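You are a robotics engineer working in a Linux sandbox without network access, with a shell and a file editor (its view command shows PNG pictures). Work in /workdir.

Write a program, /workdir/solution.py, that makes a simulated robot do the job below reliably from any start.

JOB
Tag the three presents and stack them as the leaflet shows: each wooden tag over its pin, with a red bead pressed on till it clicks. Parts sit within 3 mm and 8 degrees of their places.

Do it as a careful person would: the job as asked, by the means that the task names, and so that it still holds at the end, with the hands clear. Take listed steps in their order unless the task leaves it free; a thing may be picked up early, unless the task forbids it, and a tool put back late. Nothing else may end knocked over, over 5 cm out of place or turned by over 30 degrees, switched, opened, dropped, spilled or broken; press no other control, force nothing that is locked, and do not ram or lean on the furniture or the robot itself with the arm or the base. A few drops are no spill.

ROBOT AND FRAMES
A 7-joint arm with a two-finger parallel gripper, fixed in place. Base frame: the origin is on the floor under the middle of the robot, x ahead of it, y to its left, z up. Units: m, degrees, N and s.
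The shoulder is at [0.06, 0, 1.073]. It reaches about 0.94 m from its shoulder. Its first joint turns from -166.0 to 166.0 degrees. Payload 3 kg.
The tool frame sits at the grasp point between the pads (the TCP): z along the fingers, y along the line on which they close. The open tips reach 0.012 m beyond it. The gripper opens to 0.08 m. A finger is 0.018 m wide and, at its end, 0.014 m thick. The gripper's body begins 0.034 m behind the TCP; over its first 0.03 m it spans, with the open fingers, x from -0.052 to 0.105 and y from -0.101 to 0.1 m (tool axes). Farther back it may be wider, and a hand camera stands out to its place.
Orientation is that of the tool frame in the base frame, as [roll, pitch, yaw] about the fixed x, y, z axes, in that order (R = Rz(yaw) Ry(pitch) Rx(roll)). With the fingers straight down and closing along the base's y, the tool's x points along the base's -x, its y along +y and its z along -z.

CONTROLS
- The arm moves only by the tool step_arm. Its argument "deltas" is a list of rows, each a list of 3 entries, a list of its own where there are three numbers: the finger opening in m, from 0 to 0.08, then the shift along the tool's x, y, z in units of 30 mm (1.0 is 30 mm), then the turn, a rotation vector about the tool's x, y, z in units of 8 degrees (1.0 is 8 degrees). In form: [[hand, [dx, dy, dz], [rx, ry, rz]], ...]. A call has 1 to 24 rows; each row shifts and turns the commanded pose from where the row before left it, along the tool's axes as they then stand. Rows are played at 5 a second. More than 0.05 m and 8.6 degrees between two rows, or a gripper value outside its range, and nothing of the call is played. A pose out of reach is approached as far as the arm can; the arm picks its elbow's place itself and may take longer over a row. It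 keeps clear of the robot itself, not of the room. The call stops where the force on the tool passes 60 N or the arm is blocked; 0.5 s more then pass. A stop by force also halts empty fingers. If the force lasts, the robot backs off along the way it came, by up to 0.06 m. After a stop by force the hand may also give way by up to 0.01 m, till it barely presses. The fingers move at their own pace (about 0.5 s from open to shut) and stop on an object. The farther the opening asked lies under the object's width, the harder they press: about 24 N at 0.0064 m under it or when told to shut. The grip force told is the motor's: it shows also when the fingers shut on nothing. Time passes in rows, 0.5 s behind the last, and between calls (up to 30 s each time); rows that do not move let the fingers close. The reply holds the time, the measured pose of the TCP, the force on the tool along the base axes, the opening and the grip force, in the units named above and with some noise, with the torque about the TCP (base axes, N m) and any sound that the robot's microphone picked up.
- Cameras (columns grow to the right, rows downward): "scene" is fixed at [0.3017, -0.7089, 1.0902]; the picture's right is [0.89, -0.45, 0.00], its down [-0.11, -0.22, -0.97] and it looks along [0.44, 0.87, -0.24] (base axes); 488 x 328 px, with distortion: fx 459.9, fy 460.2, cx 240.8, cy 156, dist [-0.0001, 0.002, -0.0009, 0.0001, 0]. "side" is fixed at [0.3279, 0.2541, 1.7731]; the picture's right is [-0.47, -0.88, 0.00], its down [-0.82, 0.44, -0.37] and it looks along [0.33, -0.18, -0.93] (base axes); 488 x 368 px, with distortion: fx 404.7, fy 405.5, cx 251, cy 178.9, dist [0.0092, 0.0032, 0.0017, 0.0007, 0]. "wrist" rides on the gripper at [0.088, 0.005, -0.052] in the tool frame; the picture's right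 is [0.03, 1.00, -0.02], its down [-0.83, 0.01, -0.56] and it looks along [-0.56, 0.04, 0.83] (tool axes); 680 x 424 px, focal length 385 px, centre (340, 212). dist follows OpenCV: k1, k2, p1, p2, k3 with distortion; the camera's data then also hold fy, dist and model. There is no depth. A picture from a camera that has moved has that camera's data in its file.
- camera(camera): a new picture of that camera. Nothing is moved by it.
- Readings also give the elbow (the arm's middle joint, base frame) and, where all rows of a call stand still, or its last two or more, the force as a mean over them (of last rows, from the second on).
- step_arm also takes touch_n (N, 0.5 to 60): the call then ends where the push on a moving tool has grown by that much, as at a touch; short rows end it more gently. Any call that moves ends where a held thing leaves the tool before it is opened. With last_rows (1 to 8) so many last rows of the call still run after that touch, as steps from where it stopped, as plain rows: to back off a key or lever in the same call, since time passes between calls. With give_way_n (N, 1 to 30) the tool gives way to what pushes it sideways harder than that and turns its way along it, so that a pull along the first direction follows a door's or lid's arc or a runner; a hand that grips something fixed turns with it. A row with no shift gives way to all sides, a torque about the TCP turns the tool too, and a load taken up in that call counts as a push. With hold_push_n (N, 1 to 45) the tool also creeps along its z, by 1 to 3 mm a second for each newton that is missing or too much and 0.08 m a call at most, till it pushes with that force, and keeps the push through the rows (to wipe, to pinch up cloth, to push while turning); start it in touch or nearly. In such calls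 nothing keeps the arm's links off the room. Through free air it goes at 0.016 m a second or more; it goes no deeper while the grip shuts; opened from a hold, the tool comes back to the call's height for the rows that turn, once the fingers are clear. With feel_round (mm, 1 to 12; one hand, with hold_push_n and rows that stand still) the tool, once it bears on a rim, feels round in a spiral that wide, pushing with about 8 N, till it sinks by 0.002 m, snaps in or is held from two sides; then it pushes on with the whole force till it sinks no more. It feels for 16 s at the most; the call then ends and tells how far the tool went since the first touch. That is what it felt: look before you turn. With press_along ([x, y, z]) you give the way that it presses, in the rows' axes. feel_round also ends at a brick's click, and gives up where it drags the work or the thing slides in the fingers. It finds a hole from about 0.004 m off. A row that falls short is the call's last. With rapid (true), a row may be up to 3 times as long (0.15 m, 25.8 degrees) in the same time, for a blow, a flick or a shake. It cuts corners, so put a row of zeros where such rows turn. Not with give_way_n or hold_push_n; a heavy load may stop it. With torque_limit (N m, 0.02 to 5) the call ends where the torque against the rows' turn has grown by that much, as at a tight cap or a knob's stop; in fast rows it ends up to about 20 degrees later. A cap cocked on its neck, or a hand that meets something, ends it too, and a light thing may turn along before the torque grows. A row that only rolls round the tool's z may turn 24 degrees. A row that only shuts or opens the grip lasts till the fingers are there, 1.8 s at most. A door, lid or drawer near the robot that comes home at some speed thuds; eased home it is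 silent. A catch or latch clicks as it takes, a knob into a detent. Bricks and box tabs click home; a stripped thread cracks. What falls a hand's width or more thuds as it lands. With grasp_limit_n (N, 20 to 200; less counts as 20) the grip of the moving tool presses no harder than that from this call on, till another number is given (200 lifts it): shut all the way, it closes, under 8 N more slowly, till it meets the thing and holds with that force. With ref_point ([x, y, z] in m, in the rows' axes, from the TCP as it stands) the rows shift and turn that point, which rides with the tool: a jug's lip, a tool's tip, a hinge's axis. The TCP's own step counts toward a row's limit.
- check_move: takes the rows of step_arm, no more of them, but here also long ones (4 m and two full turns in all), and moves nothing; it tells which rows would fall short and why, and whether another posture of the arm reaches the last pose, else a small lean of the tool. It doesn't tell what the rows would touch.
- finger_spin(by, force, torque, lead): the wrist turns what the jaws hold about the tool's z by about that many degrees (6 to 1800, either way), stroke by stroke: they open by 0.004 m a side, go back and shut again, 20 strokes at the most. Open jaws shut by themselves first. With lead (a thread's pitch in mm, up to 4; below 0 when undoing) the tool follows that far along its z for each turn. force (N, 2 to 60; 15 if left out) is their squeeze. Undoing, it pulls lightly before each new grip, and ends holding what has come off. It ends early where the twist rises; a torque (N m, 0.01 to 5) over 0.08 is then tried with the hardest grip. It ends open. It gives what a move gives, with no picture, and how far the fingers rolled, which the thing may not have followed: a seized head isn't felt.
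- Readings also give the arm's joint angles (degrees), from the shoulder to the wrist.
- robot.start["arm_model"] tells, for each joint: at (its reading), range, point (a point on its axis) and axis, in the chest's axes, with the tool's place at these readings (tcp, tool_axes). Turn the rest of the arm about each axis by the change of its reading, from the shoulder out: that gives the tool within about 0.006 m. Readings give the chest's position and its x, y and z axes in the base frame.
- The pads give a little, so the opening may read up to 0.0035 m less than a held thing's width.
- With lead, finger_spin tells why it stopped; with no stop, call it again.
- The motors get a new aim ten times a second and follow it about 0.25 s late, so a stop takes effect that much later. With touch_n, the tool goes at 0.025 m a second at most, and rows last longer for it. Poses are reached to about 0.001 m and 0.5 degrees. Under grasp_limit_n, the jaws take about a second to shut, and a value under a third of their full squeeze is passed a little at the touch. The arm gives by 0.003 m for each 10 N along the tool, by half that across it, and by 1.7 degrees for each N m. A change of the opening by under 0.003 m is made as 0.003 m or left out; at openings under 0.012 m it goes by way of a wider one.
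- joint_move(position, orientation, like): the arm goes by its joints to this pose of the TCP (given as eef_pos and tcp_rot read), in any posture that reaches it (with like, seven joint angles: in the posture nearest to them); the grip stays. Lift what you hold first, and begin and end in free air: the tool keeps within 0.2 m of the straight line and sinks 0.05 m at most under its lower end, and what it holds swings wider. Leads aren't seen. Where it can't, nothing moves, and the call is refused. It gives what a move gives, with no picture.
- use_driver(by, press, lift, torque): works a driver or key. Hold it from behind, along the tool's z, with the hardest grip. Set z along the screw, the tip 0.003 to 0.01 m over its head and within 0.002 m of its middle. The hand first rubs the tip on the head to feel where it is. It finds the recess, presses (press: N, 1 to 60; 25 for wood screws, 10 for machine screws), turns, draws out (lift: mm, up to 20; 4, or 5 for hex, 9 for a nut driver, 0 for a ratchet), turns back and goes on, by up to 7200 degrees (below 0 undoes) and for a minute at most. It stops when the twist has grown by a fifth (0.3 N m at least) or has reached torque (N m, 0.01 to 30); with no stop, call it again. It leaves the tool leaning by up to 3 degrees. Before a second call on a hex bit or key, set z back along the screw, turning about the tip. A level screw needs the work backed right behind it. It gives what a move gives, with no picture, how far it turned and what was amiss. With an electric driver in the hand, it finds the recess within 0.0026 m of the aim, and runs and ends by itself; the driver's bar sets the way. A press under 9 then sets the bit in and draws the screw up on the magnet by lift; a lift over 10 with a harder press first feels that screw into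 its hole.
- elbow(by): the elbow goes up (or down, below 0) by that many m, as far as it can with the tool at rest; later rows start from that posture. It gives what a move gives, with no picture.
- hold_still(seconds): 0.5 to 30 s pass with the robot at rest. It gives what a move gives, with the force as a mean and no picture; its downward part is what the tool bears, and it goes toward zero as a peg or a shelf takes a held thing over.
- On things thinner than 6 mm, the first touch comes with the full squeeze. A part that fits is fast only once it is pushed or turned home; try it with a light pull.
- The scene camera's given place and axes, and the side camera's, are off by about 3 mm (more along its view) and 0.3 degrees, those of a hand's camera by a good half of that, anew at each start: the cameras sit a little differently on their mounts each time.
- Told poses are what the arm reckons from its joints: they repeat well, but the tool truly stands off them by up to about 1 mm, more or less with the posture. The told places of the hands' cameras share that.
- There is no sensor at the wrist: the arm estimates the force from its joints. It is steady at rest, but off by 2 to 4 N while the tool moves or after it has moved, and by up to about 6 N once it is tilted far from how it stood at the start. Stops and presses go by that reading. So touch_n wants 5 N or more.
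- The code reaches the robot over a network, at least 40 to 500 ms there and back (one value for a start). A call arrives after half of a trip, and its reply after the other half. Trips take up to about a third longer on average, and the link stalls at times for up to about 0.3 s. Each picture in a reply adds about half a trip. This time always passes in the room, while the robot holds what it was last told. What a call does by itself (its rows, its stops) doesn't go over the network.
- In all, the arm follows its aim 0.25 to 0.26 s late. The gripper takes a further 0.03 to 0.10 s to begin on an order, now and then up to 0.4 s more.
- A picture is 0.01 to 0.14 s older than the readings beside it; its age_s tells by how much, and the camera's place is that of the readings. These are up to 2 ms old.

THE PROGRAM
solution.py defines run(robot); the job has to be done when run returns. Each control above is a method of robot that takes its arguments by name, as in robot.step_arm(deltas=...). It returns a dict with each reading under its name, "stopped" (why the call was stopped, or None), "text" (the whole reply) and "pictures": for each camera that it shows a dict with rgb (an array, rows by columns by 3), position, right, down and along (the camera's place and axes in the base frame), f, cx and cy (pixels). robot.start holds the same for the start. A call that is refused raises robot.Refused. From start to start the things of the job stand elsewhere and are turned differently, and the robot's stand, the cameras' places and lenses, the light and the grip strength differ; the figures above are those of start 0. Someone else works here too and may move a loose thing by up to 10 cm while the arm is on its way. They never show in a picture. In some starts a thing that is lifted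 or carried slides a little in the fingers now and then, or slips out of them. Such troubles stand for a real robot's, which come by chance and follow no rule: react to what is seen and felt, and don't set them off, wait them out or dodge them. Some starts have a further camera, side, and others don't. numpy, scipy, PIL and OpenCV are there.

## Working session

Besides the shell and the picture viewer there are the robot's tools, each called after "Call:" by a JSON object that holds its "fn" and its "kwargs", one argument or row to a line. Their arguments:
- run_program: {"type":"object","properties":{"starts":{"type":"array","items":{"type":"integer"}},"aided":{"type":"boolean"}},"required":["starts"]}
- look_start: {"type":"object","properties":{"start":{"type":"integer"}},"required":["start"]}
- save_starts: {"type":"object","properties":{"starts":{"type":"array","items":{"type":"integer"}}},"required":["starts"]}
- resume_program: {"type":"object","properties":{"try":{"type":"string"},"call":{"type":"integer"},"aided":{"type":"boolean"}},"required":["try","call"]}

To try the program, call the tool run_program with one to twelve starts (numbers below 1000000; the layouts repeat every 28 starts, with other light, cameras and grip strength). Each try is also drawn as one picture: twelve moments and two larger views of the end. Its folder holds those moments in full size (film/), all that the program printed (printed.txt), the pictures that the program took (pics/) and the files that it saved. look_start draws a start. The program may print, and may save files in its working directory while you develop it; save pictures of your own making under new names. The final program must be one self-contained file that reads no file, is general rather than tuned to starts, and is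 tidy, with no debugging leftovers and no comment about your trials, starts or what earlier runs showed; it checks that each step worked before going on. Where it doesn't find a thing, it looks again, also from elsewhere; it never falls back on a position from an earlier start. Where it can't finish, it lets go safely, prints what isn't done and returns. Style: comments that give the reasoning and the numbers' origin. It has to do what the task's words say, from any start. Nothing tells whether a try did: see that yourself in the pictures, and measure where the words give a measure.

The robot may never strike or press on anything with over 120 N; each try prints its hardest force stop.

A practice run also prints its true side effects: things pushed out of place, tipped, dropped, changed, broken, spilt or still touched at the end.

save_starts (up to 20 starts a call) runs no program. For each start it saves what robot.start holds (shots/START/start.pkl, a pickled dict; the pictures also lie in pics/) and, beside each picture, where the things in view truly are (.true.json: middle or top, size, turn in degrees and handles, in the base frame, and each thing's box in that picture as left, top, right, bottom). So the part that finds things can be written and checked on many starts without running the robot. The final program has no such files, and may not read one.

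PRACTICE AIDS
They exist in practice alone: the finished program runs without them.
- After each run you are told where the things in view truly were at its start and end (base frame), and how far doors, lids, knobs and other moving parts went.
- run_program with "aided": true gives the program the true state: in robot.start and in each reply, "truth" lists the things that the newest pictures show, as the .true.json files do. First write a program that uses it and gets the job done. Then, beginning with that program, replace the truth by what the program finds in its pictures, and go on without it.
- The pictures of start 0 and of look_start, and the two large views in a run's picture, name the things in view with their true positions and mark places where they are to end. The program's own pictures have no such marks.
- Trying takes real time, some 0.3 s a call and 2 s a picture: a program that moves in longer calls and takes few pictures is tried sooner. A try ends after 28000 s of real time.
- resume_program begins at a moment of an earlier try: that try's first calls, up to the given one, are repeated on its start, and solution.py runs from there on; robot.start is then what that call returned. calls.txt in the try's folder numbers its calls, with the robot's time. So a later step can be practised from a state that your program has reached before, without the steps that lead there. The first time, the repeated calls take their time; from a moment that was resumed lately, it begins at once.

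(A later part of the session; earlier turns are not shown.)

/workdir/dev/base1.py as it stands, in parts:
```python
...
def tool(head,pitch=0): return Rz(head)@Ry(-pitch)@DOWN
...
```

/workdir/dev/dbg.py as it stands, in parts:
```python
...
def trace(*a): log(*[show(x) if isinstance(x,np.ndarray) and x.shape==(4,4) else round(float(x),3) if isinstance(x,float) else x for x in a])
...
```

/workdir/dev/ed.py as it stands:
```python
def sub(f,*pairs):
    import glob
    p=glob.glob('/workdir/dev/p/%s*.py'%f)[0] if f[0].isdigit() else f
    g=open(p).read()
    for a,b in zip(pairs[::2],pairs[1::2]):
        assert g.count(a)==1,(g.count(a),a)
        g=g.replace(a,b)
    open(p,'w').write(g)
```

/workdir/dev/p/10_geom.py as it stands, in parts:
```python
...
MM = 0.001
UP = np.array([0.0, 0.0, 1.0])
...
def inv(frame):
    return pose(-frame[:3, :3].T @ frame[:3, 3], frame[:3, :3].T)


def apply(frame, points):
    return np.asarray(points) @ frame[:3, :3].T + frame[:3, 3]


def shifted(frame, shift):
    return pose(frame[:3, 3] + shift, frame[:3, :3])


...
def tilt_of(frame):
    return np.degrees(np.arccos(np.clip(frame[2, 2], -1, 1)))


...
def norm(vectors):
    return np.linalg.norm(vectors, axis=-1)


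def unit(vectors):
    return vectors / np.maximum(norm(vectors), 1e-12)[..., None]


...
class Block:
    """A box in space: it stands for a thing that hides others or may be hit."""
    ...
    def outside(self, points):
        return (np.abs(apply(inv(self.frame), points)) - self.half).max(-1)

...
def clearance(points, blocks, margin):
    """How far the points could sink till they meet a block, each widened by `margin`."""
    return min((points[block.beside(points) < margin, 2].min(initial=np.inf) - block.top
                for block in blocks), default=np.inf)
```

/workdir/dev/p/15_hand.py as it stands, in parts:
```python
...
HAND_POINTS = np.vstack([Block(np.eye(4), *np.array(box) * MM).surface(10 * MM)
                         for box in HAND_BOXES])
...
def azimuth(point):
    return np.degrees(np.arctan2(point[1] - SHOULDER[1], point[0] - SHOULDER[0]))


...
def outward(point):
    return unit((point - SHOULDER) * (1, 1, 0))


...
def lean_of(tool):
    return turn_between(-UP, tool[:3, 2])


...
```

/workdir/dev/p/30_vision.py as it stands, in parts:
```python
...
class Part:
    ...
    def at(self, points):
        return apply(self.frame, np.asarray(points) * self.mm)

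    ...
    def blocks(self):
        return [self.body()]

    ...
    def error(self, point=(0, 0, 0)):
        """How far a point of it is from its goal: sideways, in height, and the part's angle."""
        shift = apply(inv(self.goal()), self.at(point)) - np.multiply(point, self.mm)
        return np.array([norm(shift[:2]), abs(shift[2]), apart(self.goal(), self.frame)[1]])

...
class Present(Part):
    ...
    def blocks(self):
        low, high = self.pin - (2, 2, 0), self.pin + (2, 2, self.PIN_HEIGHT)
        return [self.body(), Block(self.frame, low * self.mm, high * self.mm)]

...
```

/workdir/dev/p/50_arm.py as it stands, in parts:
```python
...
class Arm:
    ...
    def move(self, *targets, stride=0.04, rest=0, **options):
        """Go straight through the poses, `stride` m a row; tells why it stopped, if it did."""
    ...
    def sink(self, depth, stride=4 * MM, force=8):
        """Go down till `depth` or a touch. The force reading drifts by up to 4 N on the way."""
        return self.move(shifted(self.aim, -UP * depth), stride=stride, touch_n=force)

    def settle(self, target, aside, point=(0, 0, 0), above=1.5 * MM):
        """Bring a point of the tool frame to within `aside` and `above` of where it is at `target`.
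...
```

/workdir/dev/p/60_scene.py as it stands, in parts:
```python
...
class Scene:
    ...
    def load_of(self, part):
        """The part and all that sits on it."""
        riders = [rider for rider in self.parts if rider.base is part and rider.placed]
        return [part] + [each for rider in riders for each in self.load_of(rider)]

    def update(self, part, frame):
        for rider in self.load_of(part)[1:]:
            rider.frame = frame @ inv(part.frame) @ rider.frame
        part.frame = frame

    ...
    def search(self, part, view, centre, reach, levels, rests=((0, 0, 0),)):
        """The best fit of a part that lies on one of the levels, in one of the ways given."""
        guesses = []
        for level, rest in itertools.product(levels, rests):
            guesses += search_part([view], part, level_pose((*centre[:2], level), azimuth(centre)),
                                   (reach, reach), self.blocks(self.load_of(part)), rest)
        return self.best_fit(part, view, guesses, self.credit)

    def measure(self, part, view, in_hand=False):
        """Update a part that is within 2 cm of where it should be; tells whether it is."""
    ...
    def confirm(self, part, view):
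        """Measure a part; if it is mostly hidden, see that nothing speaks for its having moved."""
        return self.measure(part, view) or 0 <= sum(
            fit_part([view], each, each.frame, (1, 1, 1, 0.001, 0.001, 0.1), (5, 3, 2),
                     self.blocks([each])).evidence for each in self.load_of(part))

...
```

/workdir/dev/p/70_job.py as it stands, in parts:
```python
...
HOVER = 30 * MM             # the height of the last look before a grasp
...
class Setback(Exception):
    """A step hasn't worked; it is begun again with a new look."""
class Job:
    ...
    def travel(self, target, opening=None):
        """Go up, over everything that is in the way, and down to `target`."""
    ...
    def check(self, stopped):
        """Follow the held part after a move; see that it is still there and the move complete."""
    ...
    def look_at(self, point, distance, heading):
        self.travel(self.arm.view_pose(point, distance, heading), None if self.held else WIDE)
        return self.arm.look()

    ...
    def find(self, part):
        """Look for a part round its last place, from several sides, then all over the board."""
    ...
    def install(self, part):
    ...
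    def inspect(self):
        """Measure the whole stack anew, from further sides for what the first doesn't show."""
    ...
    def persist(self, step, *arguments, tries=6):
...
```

```bash
cd /workdir/dev && cat p/70_job.py
```

```text
# ---------------------------------------------------------------- the job

RELEASE = 8 * MM            # how much wider than a part the fingers open to leave it
HOVER = 30 * MM             # the height of the last look before a grasp
PRESS_LIMIT = 52            # N: push fits take up to 42, and the arm stops itself at 60


class Setback(Exception):
    """A step hasn't worked; it is begun again with a new look."""


class Job:
    def __init__(self, robot):
        self.robot = robot
        self.arm = Arm(robot)
        self.scene = Scene()
        self.held = None        # the part in the hand,
        self.hold = None        # the tool's pose in that part's frame,
        self.held_width = 0.0   # and the opening with which it was taken

    # ------------------------------------------------------------ getting about

    def travel(self, target, opening=None):
        """Go up, over everything that is in the way, and down to `target`."""
        arm, scene = self.arm, self.scene
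        load = scene.load_of(self.held) if self.held else []
        points = [HAND_POINTS, finger_points(arm.width), finger_points(opening or arm.width)]
        points += [apply(inv(arm.tool), part.body().surface(0.01)) for part in load]
        points, obstacles = np.vstack(points), scene.obstacles(load)
        path = arm.sweep(target)
        allowed = max(scene.trespass(path[0]), scene.trespass(target)) + 0.015
        heights = []
        for tool in path:
            height = tool[2, 3] + max(0, 0.01 - clearance(apply(tool, points), obstacles, 0.02))
            if scene.trespass(tool) > allowed:      # the palm then passes over a bottle's height
                height = max(height, scene.board.frame[2, 3] + 0.25)
            heights.append(height)
        # Without dips, and up one step early, since the arm cuts corners.
        heights = ndimage.maximum_filter1d(heights, 3)
        heights = np.minimum(np.maximum.accumulate(heights),
                             np.maximum.accumulate(heights[::-1])[::-1])
        path = [shifted(tool, UP * (z - tool[2, 3])) for tool, z in zip(path, heights)]
        arm.aim = arm.tool
        if heights[0] > arm.tool[2, 3] + 0.02:
            self.check(arm.move(path[0]))
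        if opening is not None:
            arm.opening = min(opening, WIDE)
        if clearance(apply(target, points), obstacles, 0.02) > 0.01:
            self.check(arm.move(*path, target, rest=1))
        else:
            self.check(arm.move(*path))
            self.check(arm.move(target, rest=1, touch_n=10))
        arm.lift_elbow()

    def check(self, stopped):
        """Follow the held part after a move; see that it is still there and the move complete."""
        part = self.held
        if part:
            self.scene.update(part, self.arm.tool @ inv(self.hold))
            if stopped:
                self.arm.grip(0)
            if self.arm.width < self.held_width / 3:
                self.held = None
                raise Setback(f"the {part.name} slipped out of the fingers")
        if stopped:
            raise Setback(f"the arm was stopped ({stopped})")

    def look_at(self, point, distance, heading):
        self.travel(self.arm.view_pose(point, distance, heading), None if self.held else WIDE)
        return self.arm.look()

    # ------------------------------------------------------------ finding things

    def overview(self, angle):
        """A picture of a table of usual height, over the whole depth of the arm's reach."""
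        return self.look_at(polar(angle, 0.62, 0.75), 0.5, angle)

    def first_sight(self):
        """Find the brown present, beginning where the room's camera is pointed."""
        brown = self.scene.brown
        camera = self.robot.start["pictures"]["scene"]
        aim = max(range(-150, 151, 5), key=lambda angle:
                  unit(polar(angle, 0.7, 0.75) - camera["position"]) @ camera["along"])
        for angle in aim + np.array([0, 25, -25, 50, -50, 80, -80, 110, -110, 145, -145]):
            if abs(angle) < 160:
                view = self.overview(angle)
                table = level_pose(polar(angle, 0.66, 0.75), angle)
                fit = self.scene.best_fit(brown, view, search_part([view], brown, table, (0.3, 0.35)))
                if fit and fit.count > 250 and tilt_of(fit.frame) < 10:
                    brown.frame = fit.frame
                    return view
        raise Setback("the brown present is nowhere to be seen")

    def calibrate(self, views):
        """Fit the camera's mounting and the kit's size to pictures of the brown present."""
        brown = self.scene.brown
        # The first picture has told its direction; its distance goes with its size.
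        eye, first, trials = views[0].camera[:3, 3], brown.mm, []
        for brown.mm in first * np.arange(0.92, 1.13, 0.02):
            guess = level_pose(eye + (brown.frame[:3, 3] - eye) * brown.mm / first,
                               yaw_of(brown.frame))
            trials.append((fit_part(views, brown, guess, (5, 5, 5, 1, 1, 2), (12, 8, 5)), brown.mm))
        fit, brown.mm = max(trials, key=lambda trial: trial[0].score)
        fit = fit_part(views, brown, fit.frame, (20, 20, 20, 1, 1, 5),
                       (12, 10, 8, 5, 3, 3, 2, 2, 2, 2), calibrate=True)
        scores = [fit_part([view], brown, fit.frame, [0.001] * 6, (2,)).score for view in views]
        trace("calibrated", brown.mm * 1e3, self.arm.optics.correction[:3, 3] * 1e3, fit.frame, np.array(scores))
        if min(scores) < 0.45:
            brown.mm, self.arm.optics.correction = first, np.eye(4)
            raise Setback("the pictures of the brown present don't agree")
        brown.frame = fit.frame
        for part in (*self.scene.parts, self.scene.board):
            part.mm = brown.mm

    def touch_off(self):
        """Pictures can't tell how high the camera sits over the fingertips: feel it."""
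        arm, brown = self.arm, self.scene.brown
        top = brown.frame[:3, 3]
        self.travel(hand_pose(top + UP * (TIP + 12 * MM), azimuth(top)), 0.0)
        arm.sink(28 * MM, 2 * MM, 6)
        error = arm.tool[2, 3] - TIP - top[2]
        arm.rise(HOVER)
        trace("touch", error * 1e3)
        if abs(error) > 10 * MM:
            raise Setback("the brown present's top isn't where it was seen")
        arm.optics.correction = shifted(arm.optics.correction, -error * arm.mount[2, :3])
        brown.frame = level_pose(top + UP * error, yaw_of(brown.frame))

    def survey(self):
        self.scene = Scene()
        self.arm.optics.correction = np.eye(4)
        views = [self.first_sight()]
        top = self.scene.brown.frame[:3, 3]
        angle = azimuth(top)
        side = np.copysign(20, azimuth(self.arm.tool[:3, 3]) - angle)
        views += [self.overview(angle + side), self.overview(angle - side)]
        # Near and far pictures tell the size; turning the hand tells where the camera sits.
        self.calibrate(views + [self.look_at(top, distance, angle + turn)
                                for distance, turn in ((0.2, -80), (0.3, 30), (0.24, 140))])
        self.touch_off()
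        self.take_stock(views)

    def take_stock(self, views):
        """Find the board in some overviews, and then all that lies about on it."""
        scene, brown, board = self.scene, self.scene.brown, self.scene.board
        table = level_pose(brown.at(UP * (brown.low + board.low)), azimuth(brown.middle()) - 90)
        fits = [fit_part(views, board, guess, (20, 20, 0.001, 0.001, 0.001, 5),
                         (20, 12, 8, 5, 3, 2), brown.blocks())
                for guess in search_part(views, board, table, (0.3, 0.25))]
        fit = max(fits, key=lambda fit: fit.score, default=None)
        trace("board", [(f.score, f.count) for f in fits], fit.frame)
        if fit is None or fit.score < 0.3:
            raise Setback("the board isn't to be seen")
        board.frame = fit.frame

        sightings = [(spot, self.look_at(spot, 0.38, azimuth(spot)))
                     for spot in board.at([(-240, 0, 0), (240, 0, 0)])]
        if not any(scene.measure(brown, view) for _, view in sightings[::-1]):
            self.find(brown)
        for part in self.undone():
            fits = [scene.search(part, view, spot, 0.27, [board.frame[2, 3]])
                    for spot, view in sightings]
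            if any(fits) and not part.placed:
                part.frame = max(filter(None, fits),
                                 key=lambda fit: (scene.credit(fit.frame), fit.evidence)).frame
        for part in scene.parts:
            if part.frame is None:
                self.find(part)
        # The board's outline doesn't tell its ends apart; the tags are at the end with the fittings.
        if sum(apply(inv(board.frame), tag.middle())[0] for tag in scene.tags) < 0:
            board.frame = board.frame @ level_pose((0, 0, 0), 180)

    def find(self, part):
        """Look for a part round its last place, from several sides, then all over the board."""
        scene = self.scene
        spots = list(scene.board.at([(x, 0, 0) for x in (-330, -110, 110, 330)]))
        looks = [(spot, 0.36, turn) for turn in (0, 90) for spot in spots]
        if part.frame is not None:
            last = np.r_[part.middle()[:2], scene.board.frame[2, 3] + 0.02]
            looks = [(last, 0.33, turn) for turn in (0, 90, 180, -90)] + looks
        for spot, distance, turn in looks:
            view = self.look_at(spot, distance, azimuth(spot) + turn)
            # A search bears 2 cm of error in height, so the stack's three storeys will do.
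            levels = scene.board.frame[2, 3] + np.arange(3) * Present.HEIGHT * part.mm
            fit = scene.search(part, view, spot, 0.24, levels)
            if fit:
                known = part.frame
                scene.update(part, fit.frame)
                near = 0.3 if part is scene.brown else 0.2
                if scene.measure(part, self.look_at(part.middle(), near, azimuth(spot) + turn)):
                    return
                scene.update(part, known)
        raise Setback(f"the {part.name} is nowhere to be seen")

    def locate(self, part, heading):
        near = 0.3 if part is self.scene.brown else 0.2
        if not self.scene.measure(part, self.look_at(part.middle(), near, heading)):
            self.find(part)

    # ------------------------------------------------------------ taking and leaving

    def seize(self, part, grasp):
        arm, scene = self.arm, self.scene
        planned = part.frame @ grasp.pose
        self.travel(shifted(planned, UP * HOVER), grasp.opening)
        seen = scene.measure(part, arm.look())
        target = part.frame @ grasp.pose
        if not seen or apart(planned, target)[0] > 6 * MM:
            raise Setback(f"the {part.name} isn't where it was")
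        self.check(arm.settle(shifted(target, UP * HOVER), 1 * MM))
        depth = arm.tool[2, 3] - target[2, 3]
        if grasp.kind == "flat":
            # Only 3 mm of edge stand up: feel for the ground, then just clear it.
            arm.sink(depth + 6 * MM, force=6)
            if arm.tool[2, 3] > target[2, 3] + 1.5 * MM:
                raise Setback(f"the fingers met something at the {part.name}")
            if arm.tool[2, 3] > target[2, 3] - 2.5 * MM:
                arm.rise(arm.tool[2, 3] - arm.aim[2, 3] + 0.4 * MM)
            else:       # the tag lies on something narrow, over which the fingers have to shut
                arm.settle(target, 1.5 * MM, above=0.3 * MM)
        else:
            self.check(arm.sink(depth))
        arm.grip(0)
        # The pads give by up to 3.5 mm, and a tag may shift into a narrower hold.
        if not max(0.3 * grasp.width, grasp.width - 7 * MM) < arm.width < grasp.width + 5 * MM:
            arm.grip(grasp.opening)
            raise Setback(f"the fingers missed the {part.name}")

    def take(self, part, grasp):
        self.seize(part, grasp)
        self.held, self.hold, self.held_width = part, grasp.held, self.arm.width
        part.placed = False
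        self.check(self.arm.rise(0.02))
        self.measure_held(self.arm.look())

    def measure_held(self, view):
        self.check(None)
        if not self.scene.measure(self.held, view, in_hand=True):
            raise Setback(f"the {self.held.name} isn't seen in the fingers")
        trace("hold change", self.hold @ inv(self.arm.tool) @ self.held.frame)
        self.hold = inv(self.held.frame) @ self.arm.tool

    def let_go(self):
        self.check(None)
        self.held = None
        self.arm.grip(self.arm.width + RELEASE + 1 * MM)
        self.arm.rise(HOVER)

    def put_aside(self):
        """Leave the held part on a free piece of the board."""
        place = self.scene.free_place(self.held, self.hold, self.held_width)
        if place is not None:
            self.travel(shifted(place @ self.hold, UP * 0.012))
        ground = self.scene.board.frame[2, 3]
        self.arm.sink(self.held.at(UP * self.held.low[2])[2] - ground + 2 * MM, force=6)
        self.let_go()

    def bring(self, gap):
        """Carry the held part to `gap` above its goal; gives the tool's pose at the goal.

        Part and base are measured in one picture, so that errors of arm and camera cancel.
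        """
        part, scene, arm = self.held, self.scene, self.arm
        turn = None
        for _ in range(5):
            efforts = {each: scene.leaving_effort(part, part.goal(each), self.hold, self.held_width)
                       for each in part.TURNS}
            if turn is None or efforts[turn] > min(efforts.values()) + 1:
                turn = min(efforts, key=efforts.get)
            if efforts[turn] == np.inf:
                raise Setback(f"the {part.name} can't be put in place as it is held")
            planned = part.goal(turn) @ self.hold
            self.travel(shifted(planned, UP * gap))
            view = arm.look()
            self.measure_held(view)
            if not scene.confirm(part.base, view):
                self.find(scene.brown)
                if part.base is not scene.brown:
                    self.locate(part.base, azimuth(part.base.middle()))
            elif apart(planned, part.goal(turn) @ self.hold)[0] < 4 * MM:
                return part.goal(turn) @ self.hold
        raise Setback(f"the {part.name} couldn't be lined up")

    def set_present(self):
        arm = self.arm
        target = self.bring(HOVER)
        self.check(arm.settle(shifted(target, UP * 4 * MM), 0.4 * MM))
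        arm.sink(arm.tool[2, 3] - target[2, 3] + 1.5 * MM, 2 * MM, 6)
        self.let_go()

    def thread_tag(self):
        arm, tag = self.arm, self.held
        pin = Present.PIN_HEIGHT * tag.mm
        for _ in range(4):
            target = self.bring(pin + 6 * MM)
            self.check(arm.settle(shifted(target, UP * (pin + 2 * MM)), 0.3 * MM,
                                  inv(self.hold)[:3, 3]))
            room = self.scene.room_under(arm.tool, [arm.width + RELEASE], tag)
            stopped = arm.sink(min(room, arm.tool[2, 3] - target[2, 3]) - 0.7 * MM, 1.5 * MM, 6)
            # A tag that has met the pin's tip swings up in the fingers with hardly any force.
            self.measure_held(arm.look())
            aside, above, _ = tag.error()
            trace("threaded", stopped, np.array(tag.error()) * (1e3, 1e3, 1))
            if aside < 1.8 * MM and above < pin - 2.5 * MM:
                return self.let_go()
            self.check(arm.rise(pin + 6 * MM))
        raise Setback(f"the {tag.name} didn't go over its pin")

    def swivel(self, tag, grasp):
        """Turn a tag that is on its pin without lifting it, since a bead may hold it there."""
        self.seize(tag, grasp)
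        turn, hold = wrap(yaw_of(tag.goal()) - yaw_of(tag.frame)), inv(tag.frame) @ self.arm.tool
        frames = [tag.frame @ level_pose((0, 0, 0), angle)
                  for angle in np.linspace(0, turn, 3 + int(abs(turn) / 4))]
        self.arm.move(*[frame @ hold for frame in frames], touch_n=8)
        tag.frame = self.arm.tool @ inv(hold)
        self.let_go()

    def thread_bead(self):
        arm, bead = self.arm, self.held
        pin = (Present.PIN_HEIGHT - Tag.THICKNESS) * bead.mm
        target = self.bring(pin + 12 * MM)
        # The bore catches the pin from about 1 mm off. Sliding round on the pin's tip would
        # drag the light present along, so further tries are made in hops.
        hops = [(0, 0)] + [(1.4, angle) for angle in (0, 180, 60, 240, 120, 300)]
        hops += [(2.7, angle) for angle in (0, 180, 30, 210, 150, 330, 90, 270)]
        for radius, angle in hops:
            spot = target @ pose(rot(UP * angle) @ (radius * MM, 0, 0))
            self.check(arm.settle(shifted(spot, UP * (pin + 2.5 * MM)), 0.3 * MM,
                                  inv(self.hold)[:3, 3]))
            arm.sink(arm.tool[2, 3] - spot[2, 3] - 2 * MM, 1.2 * MM, 5)
            trace("bead down", radius, angle, (arm.tool - spot)[:3, 3] * 1e3)
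            if arm.tool[2, 3] < spot[2, 3] + pin / 2:
                return self.let_go()
            arm.rise(spot[2, 3] + pin + 2.5 * MM - arm.aim[2, 3])
        raise Setback("the bead didn't go over its pin")

    def press(self, bead):
        """Press a bead home with the shut fingertips; in a grip it would slide at 14 N."""
        arm = self.arm
        top = bead.goal()[:3, 3] + UP * (Bead.RADIUS + Bead.CLICK_WAY) * bead.mm
        poses = [hand_pose(top + UP * TIP, yaw_of(goal)) for goal in bead.goals()]
        target = min(poses, key=lambda tool: apart(tool, arm.tool)[1] / 200
                     + self.scene.effort(shifted(tool, -UP * 4 * MM), [0], bead))
        self.travel(shifted(target, UP * 0.015), 0.0)
        arm.settle(shifted(target, UP * 3 * MM), 0.5 * MM)
        start, idle, clicks = arm.tool, arm.force, arm.clicks
        for _ in range(24):
            push = arm.force - idle
            if arm.clicks > clicks or push[2] > PRESS_LIMIT or arm.tool[2, 3] < target[2, 3] - 7 * MM:
                break
            # The arm yields 1 mm to 1.8 N and bends outward by a sixth of that. Unless the aim
            # makes up for it, and for sideways push and drift, the present is dragged along.
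            down = np.clip((PRESS_LIMIT - push[2]) / 3, 1, 3) * MM
            aside = 0.1 * MM * push + 0.7 * (start - arm.tool)[:3, 3]
            if push[2] > 2:
                aside -= outward(top) * down / 6
            if arm.move(shifted(arm.aim, aside * (1, 1, 0) - UP * down), stride=2 * MM, rest=2):
                break
        if arm.clicks > clicks:
            bead.clicked, bead.frame = True, bead.goal()
        arm.move(start, stride=4 * MM)
        arm.rise(HOVER)

    # ------------------------------------------------------------ the steps

    def make_workable(self, kind):
        """Draw the brown present by its pin to where parts of a kind can be taken and put on."""
        scene, arm, brown = self.scene, self.arm, self.scene.brown
        grasps = brown.pin_grasps(1.5 + Tag.THICKNESS * scene.tags[0].placed,
                                  2 * Bead.RADIUS if scene.beads[0].placed else 3)
        home = scene.board.frame
        for _ in range(6):
            wanted = scene.room_wanted([part for part in self.undone() if isinstance(part, kind)])
            if scene.awkwardness(brown.frame, wanted) < 0:
                return
            pull = scene.best_pull(wanted)
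            trace("pull", pull * 1e3, scene.awkwardness(brown.frame, wanted), len(wanted))
            grasp = scene.best_grasp(brown, grasps, [shifted(brown.frame, pull)])
            if grasp is None or norm(pull) < 8 * MM or apart(home, scene.board.frame)[0] > 0.015:
                return
            # The board lies loose and may come along. So the hand takes most of the weight off
            # it, and goes 35 mm at most before the next look.
            self.seize(brown, grasp)
            start = arm.tool
            arm.rise(4 * MM)
            arm.move(shifted(arm.aim, pull / np.ceil(norm(pull) / 0.0351)), stride=5 * MM, touch_n=15)
            arm.rise(-4 * MM)
            scene.update(brown, shifted(brown.frame, (arm.tool - start)[:3, 3] * (1, 1, 0)))
            arm.grip(grasp.opening)
            arm.rise(HOVER)
            angle = azimuth(brown.middle())
            self.locate(brown, angle)
            self.take_stock([self.overview(angle + side) for side in (-20, 20)])

    def transfer(self, part):
        """Take a part to its goal; by way of the board if no one grasp serves both ends."""
        scene = self.scene
        for _ in range(3):
            grasp = scene.best_grasp(part, part.grasps(), part.goals())
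            heading = azimuth(part.middle()) + (twist_of(part.frame @ grasp.pose) if grasp else 0)
            self.locate(part, heading)
            if part.in_place(0.8):
                return
            grasp = scene.best_grasp(part, part.grasps(), part.goals())
            trace("grasp", part.name, desc(part, grasp))
            if grasp and isinstance(part, Tag) and all(part.error()[:2] < 2.5 * MM):
                return self.swivel(part, grasp)
            if grasp:
                self.take(part, grasp)
                {Present: self.set_present, Tag: self.thread_tag, Bead: self.thread_bead}[type(part)]()
                return
            by_pin = part.pin_grasps() if isinstance(part, Present) else []
            grasp = scene.best_grasp(part, part.grasps() + by_pin)
            if grasp is None:
                break
            trace("relay", part.name, desc(part, grasp))
            self.take(part, grasp)
            self.put_aside()
        raise Setback(f"the {part.name} can't be gripped where it lies")

    def verify(self, part):
        """Look at a part that the hand has just left on its base."""
        tool = self.arm.tool
        view = self.look_at(part.middle(), 0.18, azimuth(tool[:3, 3]) + twist_of(tool))
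        part.placed = False
        part.placed = (self.scene.confirm(part.base, view) and self.scene.measure(part, view)
                       and part.in_place())
        trace("VERIFY", part.name, part.placed, np.array(part.error()) * (1e3, 1e3, 1))
        if not part.placed:
            raise Setback(f"the {part.name} doesn't sit right on the {part.base.name}")

    def install(self, part):
        self.make_workable(type(part))
        if not part.placed:
            clicks = self.arm.clicks
            self.transfer(part)
            if isinstance(part, Bead):
                part.clicked |= self.arm.clicks > clicks
            self.verify(part)
        if isinstance(part, Bead) and not part.clicked:
            self.press(part)
            if not part.clicked:
                self.verify(part)
                raise Setback(f"the bead on the {part.base.name} didn't click")

    def inspect(self):
        """Measure the whole stack anew, from further sides for what the first doesn't show."""
        scene = self.scene
        unseen = scene.presents + scene.tags        # a bead that has clicked is fast
        middle = scene.brown.at(UP * 25)
        headings = sorted(yaw_of(scene.brown.frame) + np.array([-90, 90]),
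                          key=lambda heading: abs(wrap(heading - azimuth(middle) - TWIST_MIDDLE)))
        for heading in (headings[0], yaw_of(scene.brown.frame), headings[1]):
            if unseen:
                view = self.look_at(middle, 0.25, heading)
                unseen = [part for part in unseen if not scene.measure(part, view)
                          or (part.base and not part.in_place())]
        for part in scene.parts[1:6]:
            trace("INSPECT", part.name, part in unseen, np.array(part.error()) * (1e3, 1e3, 1))
        for part in unseen:
            part.placed = False

    def recover(self):
        """After a setback: get clear, with an empty hand."""
        self.arm.rise(0.02)
        try:
            self.check(None)
            if self.held:
                self.put_aside()
        except Setback:
            if self.held:
                self.arm.sink(0.15, force=6)
                self.held = None
                self.arm.grip(self.arm.width + RELEASE)
                self.arm.rise(HOVER)

    def persist(self, step, *arguments, tries=6):
        for left in reversed(range(tries)):
            try:
                return step(*arguments)
            except Setback as setback:
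                trace("SETBACK", setback)
                self.recover()
                if not left:
                    raise
                print(f"Trying again: {setback}.")

    def undone(self):
        return [part for part in self.scene.parts[1:]
                if not part.placed or (isinstance(part, Bead) and not part.clicked)]

    def work(self):
        self.persist(self.survey, tries=3)
        for _ in range(3):
            for part in self.undone():
                self.persist(self.install, part)
            self.persist(self.inspect)
            if not self.undone():
                return


def run(robot):
    job = Job(robot)
    try:
        job.work()
    except (Setback, robot.Refused) as reason:
        print(f"Giving up: {reason}.")
        job.recover()
    job.arm.rise(0.05)
    for part in job.undone():
        print(f"Not done: the {part.name} on the {part.base.name}.")
    if not job.undone():
        print("Done: the presents are stacked and tagged, and all three beads have clicked.")
```

```bash
cd /workdir/dev && cat dbg.py drop.py drop_stat.py mk.sh; cat rep.py | head -60; ls p
```

```text
import pickle,traceback,time
np.set_printoptions(suppress=True,precision=2,linewidth=200)
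PICS=[]
LOG=open('log.txt','w',buffering=1)
def log(*a): print(*a,file=LOG)
def show(F): return f'{np.round(F[:3,3]*1e3,1)} yaw {yaw_of(F):.1f} tilt {tilt_of(F):.1f}'
def trace(*a): log(*[show(x) if isinstance(x,np.ndarray) and x.shape==(4,4) else round(float(x),3) if isinstance(x,float) else x for x in a])
def desc(p,g): return 'None' if g is None else f"{g.cost:.1f}{g.kind[0]} y{g.held[1,3]/p.mm:.0f} sh{norm((g.pose-g.held)[:3,3])*1e3:.0f} L{np.int32(np.round(lean_of(g.pose)[:2]))} tw{twist_of(p.frame@g.pose):.0f}"
class Spy:
    def __init__(s,r): s.r=r;s.start=r.start;s.Refused=r.Refused;s.n=0;s.last=r.start
    def __getattr__(s,name):
        def call(**k):
            o=getattr(s.r,name)(**k);s.n+=1
            if name=='camera':
                PICS.append(dict(name=str(s.n),pic={a:b for a,b in o['pictures'][k['camera']].items() if a!='rgb'},png=cv2.imencode('.png',np.asarray(o['pictures'][k['camera']]['rgb']))[1] if KEEP else None,p=np.array(s.last['eef_pos']),R=Rotation.from_euler('xyz',s.last['tcp_rot'],degrees=True).as_matrix(),w=s.last['gripper_width'],truth=o.get('truth'),
                   state=[(p.frame,p.placed) for p in JOB[0].scene.parts],mm=JOB[0].scene.brown.mm,corr=JOB[0].arm.optics.correction,board=JOB[0].scene.board.frame))
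                log(f'   #{s.n} pic {len(PICS)-1}')
                for t in o.get('truth') or []:
                    key=(t['name'],tuple(t.get('centre',())),t.get('yaw'),t.get('tilt'))
                    if key not in SEEN and any(w in t['name'] for w in ('present',' tag','bead')): SEEN.add(key);log('      TRUTH',*key)
            elif 'eef_pos' in o:
                s.last=o;ex={a:b for a,b in o.items() if a not in ('stopped','text','t','eef_pos','tcp_rot','force','moment','gripper_width','grasp_force','joint angles','elbow','chest position','chest axes','truth','pictures','mean force') and 'joints allow' not in a}
                log(f"   #{s.n} {o['t']} {name[:5]} n={len(k.get('deltas',[]))}",{a:b for a,b in k.items() if a!='deltas'} or '',np.array(o['eef_pos'])*1e3,'F',o.get('mean force',o['force']),'w',round(o['gripper_width']*1e3,1),'q',[round(x) for x in o['joint angles']],(o['stopped'] or '')[:110],ex or '')
            return o
        return call
KEEP=False;SEEN=set();JOB=[];_run=run;_init=Job.__init__
def _i(s,r): JOB.append(s);_init(s,r)
Job.__init__=_i
def run(robot):
    r=Spy(robot)
    try: _run(r)
    except Exception: log(traceback.format_exc());print(traceback.format_exc()[-400:])
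    finally: pickle.dump(PICS,open('pics.pkl','wb'));print('t',r.last['t'],'calls',r.n,'pics',len(PICS),'cpu %.0f'%time.process_time())

# practice harness: let go of parts in mid-carry
DROPPED=set();_getattr=Spy.__getattr__;_bring=Job.bring;CARRY=[None]
RNG=None
def _b(s,gap):
    global RNG
    RNG=RNG or np.random.default_rng(int(s.scene.brown.mm*1e9)+SEED)
    i=s.scene.parts.index(s.held)
    if i in WHICH and i not in DROPPED: CARRY[0]=i
    try: return _bring(s,gap)
    finally: CARRY[0]=None
Job.bring=_b
def _g(s,name):
    f=_getattr(s,name)
    def call(**k):
        if name=='step_arm' and CARRY[0] is not None and len(k['deltas'])>=4 and 'touch_n' not in k:
            DROPPED.add(CARRY[0]);CARRY[0]=None;d=k['deltas'];r=int(RNG.uniform(*SHARE)*len(d));w=min(.08,JOB[0].arm.width+.012)
            rows=d[:r]+[[w,*x[1:]] for x in d[r:r+2]]
            log('note DROP',JOB[0].held.name,r,len(d));o=dict(f(deltas=rows));o['stopped']='the held thing left the tool'
            o2=f(deltas=[[w,[0,0,-.7],[0,0,0]]]);o.update({a:b for a,b in o2.items() if a!='stopped'});return o
        return f(**k)
    return call
Spy.__getattr__=_g
WHICH=range(1,9);SHARE=(0,.9);SEED=0
def _work(s):
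    s.persist(s.survey,tries=3);names=dict(zip(s.scene.parts,['big brown','slim green','starry','reindeer','nutcracker','candy']+['red bead']*3))
    for part in s.undone():
        try: s.install(part);continue
        except Setback as e: log('SETBACK',e);s.recover()
        at=part.middle();best=None
        for turn in (0,90,180,-90):
            spot=np.r_[at[:2],s.scene.board.frame[2,3]+.02]
            s.look_at(spot,.33,azimuth(spot)+turn)
            T=[t for t in PICS[-1]['truth'] if t['name'].startswith(names[part]) and all(norm(b.middle()-t['centre'])>.005 for b in s.scene.beads if b is not part)]
            if T: best=min(T,key=lambda t:norm(t['centre']-at));break
        if not best: log('note LOST',part.name);continue
        c=np.array(best['centre']);b=s.scene.brown
        log('note LANDED',part.name,'tilt',best['tilt'],'from',np.int32(apply(inv(b.frame),at)*1e3),'to',np.int32(apply(inv(b.frame),c)*1e3),'pic',len(PICS))
        if best['tilt']>8:
            for turn in (0,90,180,-90): s.look_at(c,.13 if isinstance(part,Bead) else .3,azimuth(c)+turn)
            if isinstance(part,Present): return
            part.frame=shifted(part.frame,c-at);continue
        try: s.persist(s.install,part,tries=2)
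        except Setback:
            if isinstance(part,Present): return
Job.work=_work
#!/bin/sh
cd /workdir/dev; cat p/*.py dbg.py > ../solution.py; python3 -m py_compile ../solution.py
# rep.py NNN [v] : short report of a batch
import sys,glob,re
for d in sorted(glob.glob(f'/workdir/runs/{sys.argv[1]}_*'),key=lambda d:int(d.split('start')[1])):
    L=open(d+'/log.txt').read().splitlines()
    s=int(d.split('start')[1]);out=[]
    n=0;ins=[];g='';seen={}
    for l in L:
        m=re.match(r'\s+#(\d+) ',l)
        if m: n=m.group(1)
        if l.startswith('grasp'): g=l[6:];th=0
        if l.startswith('threaded'): th+=1
        if l.startswith(('SETBACK','relay','pull','Traceback','note')) or (l.startswith('VERIFY') and 'False' in l) or (l.startswith('bead down') and not l.startswith('bead down 0 0')) or (l.startswith('threaded') and th>1):
            seen[l]=seen.get(l,0)+1
            if seen[l]<3: out.append(f"   {n} {l[:130]}"+(f' <{g}>' if l.startswith(('SETBACK','threaded')) else ''))
        elif l.startswith('INSPECT'):
            v=[float(x) for x in re.findall(r'\d+\.\d*',l)];ins.append(('!' if 'True' in l else '')+f'{v[0]:.1f}'+(f'/{v[2]:.1f}' if 'bead' not in l else ''))
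    print('==',d.split('/')[-1],'L',s%28,'n',n,' '.join(ins))
    for o in out: print(re.sub(r'(?<=\S) +',' ',o))
10_geom.py
15_hand.py
20_outlines.py
30_vision.py
40_view.py
50_arm.py
60_scene.py
70_job.py
```

```bash
cd /workdir/dev && cp -r p old/p021 && cat > e15.py <<'EOF'
from ed import sub
sub('10','''    def outside(self, points):
        return (np.abs(apply(inv(self.frame), points)) - self.half).max(-1)

''','')
sub('60','''        own = [block for each in self.load_of(part) for block in each.blocks()]
''','''        own = [Block(inv(part.frame) @ block.frame, -block.half, block.half)
               for each in self.load_of(part) for block in each.blocks()]
''','''clearance(apply(tool, HAND_POINTS), own, 5 * MM) < 1 * MM:''','''clearance(apply(grasp.pose, HAND_POINTS), own, 5 * MM) < MM:''',
'''        if spare < 0:
            return np.inf
''','''        # Along the arm the hand leans by some 45 degrees; across it, it lies down flat.
        if spare < 0 or abs(tool[:3, 2] @ outward(tool[:3, 3])) > 0.72 or tool[2, 2] > 0.1:
            return np.inf
''','''        points = apply(tool, np.array([(0, -100, -40), (0, 100, -40), (110, 0, -50)]) * MM)
''','''        ends = [(0, -100, -40), (0, 100, -40), (110, 0, -50)]
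        if norm(lean_of(tool)) > 50:        # then the wrist is low too
            ends.append((0, 0, -300))
        points = apply(tool, np.array(ends) * MM)
''','''levels, rests=((0, 0, 0),)):
        """The best fit of a part that lies on one of the levels, in one of the ways given."""
        guesses = []
        for level, rest in itertools.product(levels, rests):''','''levels, other_rests=()):
        """The best fit of a part that lies on one of the levels, upright or in the ways given."""
        guesses = []
        for level, rest in itertools.product(levels, [(0, 0, 0), *other_rests]):''')
sub('70','''            fit = scene.search(part, view, spot, 0.24, levels)
            if fit:
                known = part.frame
                scene.update(part, fit.frame)
                near = 0.3 if part is scene.brown else 0.2
                if scene.measure(part, self.look_at(part.middle(), near, azimuth(spot) + turn)):
                    return
                scene.update(part, known)
        raise Setback(f"the {part.name} is nowhere to be seen")

    def locate(self, part, heading):
        near = 0.3 if part is self.scene.brown else 0.2
        if not self.scene.measure(part, self.look_at(part.middle(), near, heading)):
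            self.find(part)
''','''            fit = scene.search(part, view, spot, 0.24, levels, part.OTHER_RESTS)
            if fit:
                known = part.frame
                scene.update(part, fit.frame)
                if self.sees(part, azimuth(spot) + turn + 35):      # a wrong pose fits one side only
                    return
                scene.update(part, known)
        raise Setback(f"the {part.name} is nowhere to be seen")

    def sees(self, part, heading):
        near = 0.3 if part is self.scene.brown else 0.2
        return self.scene.measure(part, self.look_at(part.middle(), near, heading))

    def locate(self, part, heading):
        if not self.sees(part, heading):
            self.find(part)
''','''        self.held_width = 0.0   # and the opening with which it was taken
''','''        self.held_width = 0.0   # and the opening with which it was taken
        self.fallen = None      # a part that has slipped out and is yet to be found
''','''                self.held = None
                raise Setback(f"the {part.name} slipped''','''                self.held, self.fallen = None, part
                raise Setback(f"the {part.name} slipped''',
'''        self.travel(shifted(planned, UP * HOVER), grasp.opening)
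''','''        top = part.frame[:3, 2] * (1 if tilt_of(part.frame) < 120 else -1)
        hover = unit(UP + top) * HOVER      # clear both of a leaning part and of its neighbours
        self.travel(shifted(planned, hover), grasp.opening)
''','''arm.settle(shifted(target, UP * HOVER), 1 * MM))
        depth = arm.tool[2, 3] - target[2, 3]
        if grasp.kind == "flat":
            # Only 3 mm of edge stand up: feel for the ground, then just clear it.
            arm.sink(depth + 6 * MM, force=6)
''','''arm.settle(shifted(target, hover), 1 * MM))
        down = shifted(arm.tool, hover * (target - arm.tool)[2, 3] / hover[2])
        if grasp.kind == "flat":
            # Only 3 mm of edge stand up: feel for the ground, then just clear it.
            arm.move(down, shifted(down, -UP * 6 * MM), stride=4 * MM, touch_n=6)
''','''            self.check(arm.sink(depth))
''','''            self.check(arm.move(down, stride=4 * MM, touch_n=8))
''','''            if not scene.confirm(part.base, view):
                self.find(scene.brown)
''','''            if not scene.confirm(part.base, view):
                if isinstance(part, Present):       # in the hand, it hides too much for a search
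                    raise Setback(f"the {part.base.name} isn't where it was")
                self.find(scene.brown)
''','''        scene = self.scene
        unseen = scene.presents + scene.tags        # a bead that has clicked is fast
        middle = scene.brown.at(UP * 25)
''','''        scene = self.scene
        if self.fallen:
            self.find(self.fallen)
            self.fallen = None
        unseen = [part for part in scene.load_of(scene.brown) if not part.clicked]
        middle = scene.brown.at(UP * 25)
''','''        for part in scene.parts[1:6]:
            trace("INSPECT", part.name, part in unseen, np.array(part.error()) * (1e3, 1e3, 1))
        for part in unseen:
''','''        [trace("INSPECT", part.name, part in unseen, np.array(part.error()) * (1e3, 1e3, 1)) for part in scene.parts[1:6] if part.placed and (part in unseen or not self.undone())]
        if scene.brown in unseen:
            self.find(scene.brown)
            raise Setback("the stack has been moved")
        for part in unseen:
''','''    def persist(self, step, *arguments, tries=6):
        for left in reversed(range(tries)):
            try:
                return step(*arguments)
''','''    def persist(self, step, tries):
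        for left in reversed(range(tries)):
            try:
                return step()
''','''    def work(self):
        self.persist(self.survey, tries=3)
        for _ in range(3):
            for part in self.undone():
                self.persist(self.install, part)
            self.persist(self.inspect)
            if not self.undone():
                return
''','''    def assemble(self):
        """Take the leaflet's steps in turn, with a look at the whole stack before and after each."""
        self.inspect()
        for _ in range(7):
            undone = self.undone()
            for part in undone:
                if type(part) is type(undone[0]):
                    self.install(part)
            if undone:
                self.inspect()

    def work(self):
        self.persist(self.survey, tries=3)
        self.persist(self.assemble, tries=14)
''')
sub('30','''    placed = False              # whether it has been seen there
''','''    placed = False              # whether it has been seen there,
    clicked = False             # and whether it is fast there
''','''        self.clicked = False

''','''
''')
EOF
python3 e15.py && ./mk.sh && grep -n "clicked" p/*.py | cut -c1-150
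```

```text
p/30_vision.py:14:    clicked = False             # and whether it is fast there
p/60_scene.py:119:                heights = [part.goal()[2, 3] + (not part.clicked) * Bead.CLICK_WAY * part.mm]
p/70_job.py:368:            bead.clicked, bead.frame = True, bead.goal()
p/70_job.py:446:                part.clicked |= self.arm.clicks > clicks
p/70_job.py:448:        if isinstance(part, Bead) and not part.clicked:
p/70_job.py:450:            if not part.clicked:
p/70_job.py:460:        unseen = [part for part in scene.load_of(scene.brown) if not part.clicked]
p/70_job.py:503:                if not part.placed or (isinstance(part, Bead) and not part.clicked)]
p/70_job.py:532:        print("Done: the presents are stacked and tagged, and all three beads have clicked.")
```

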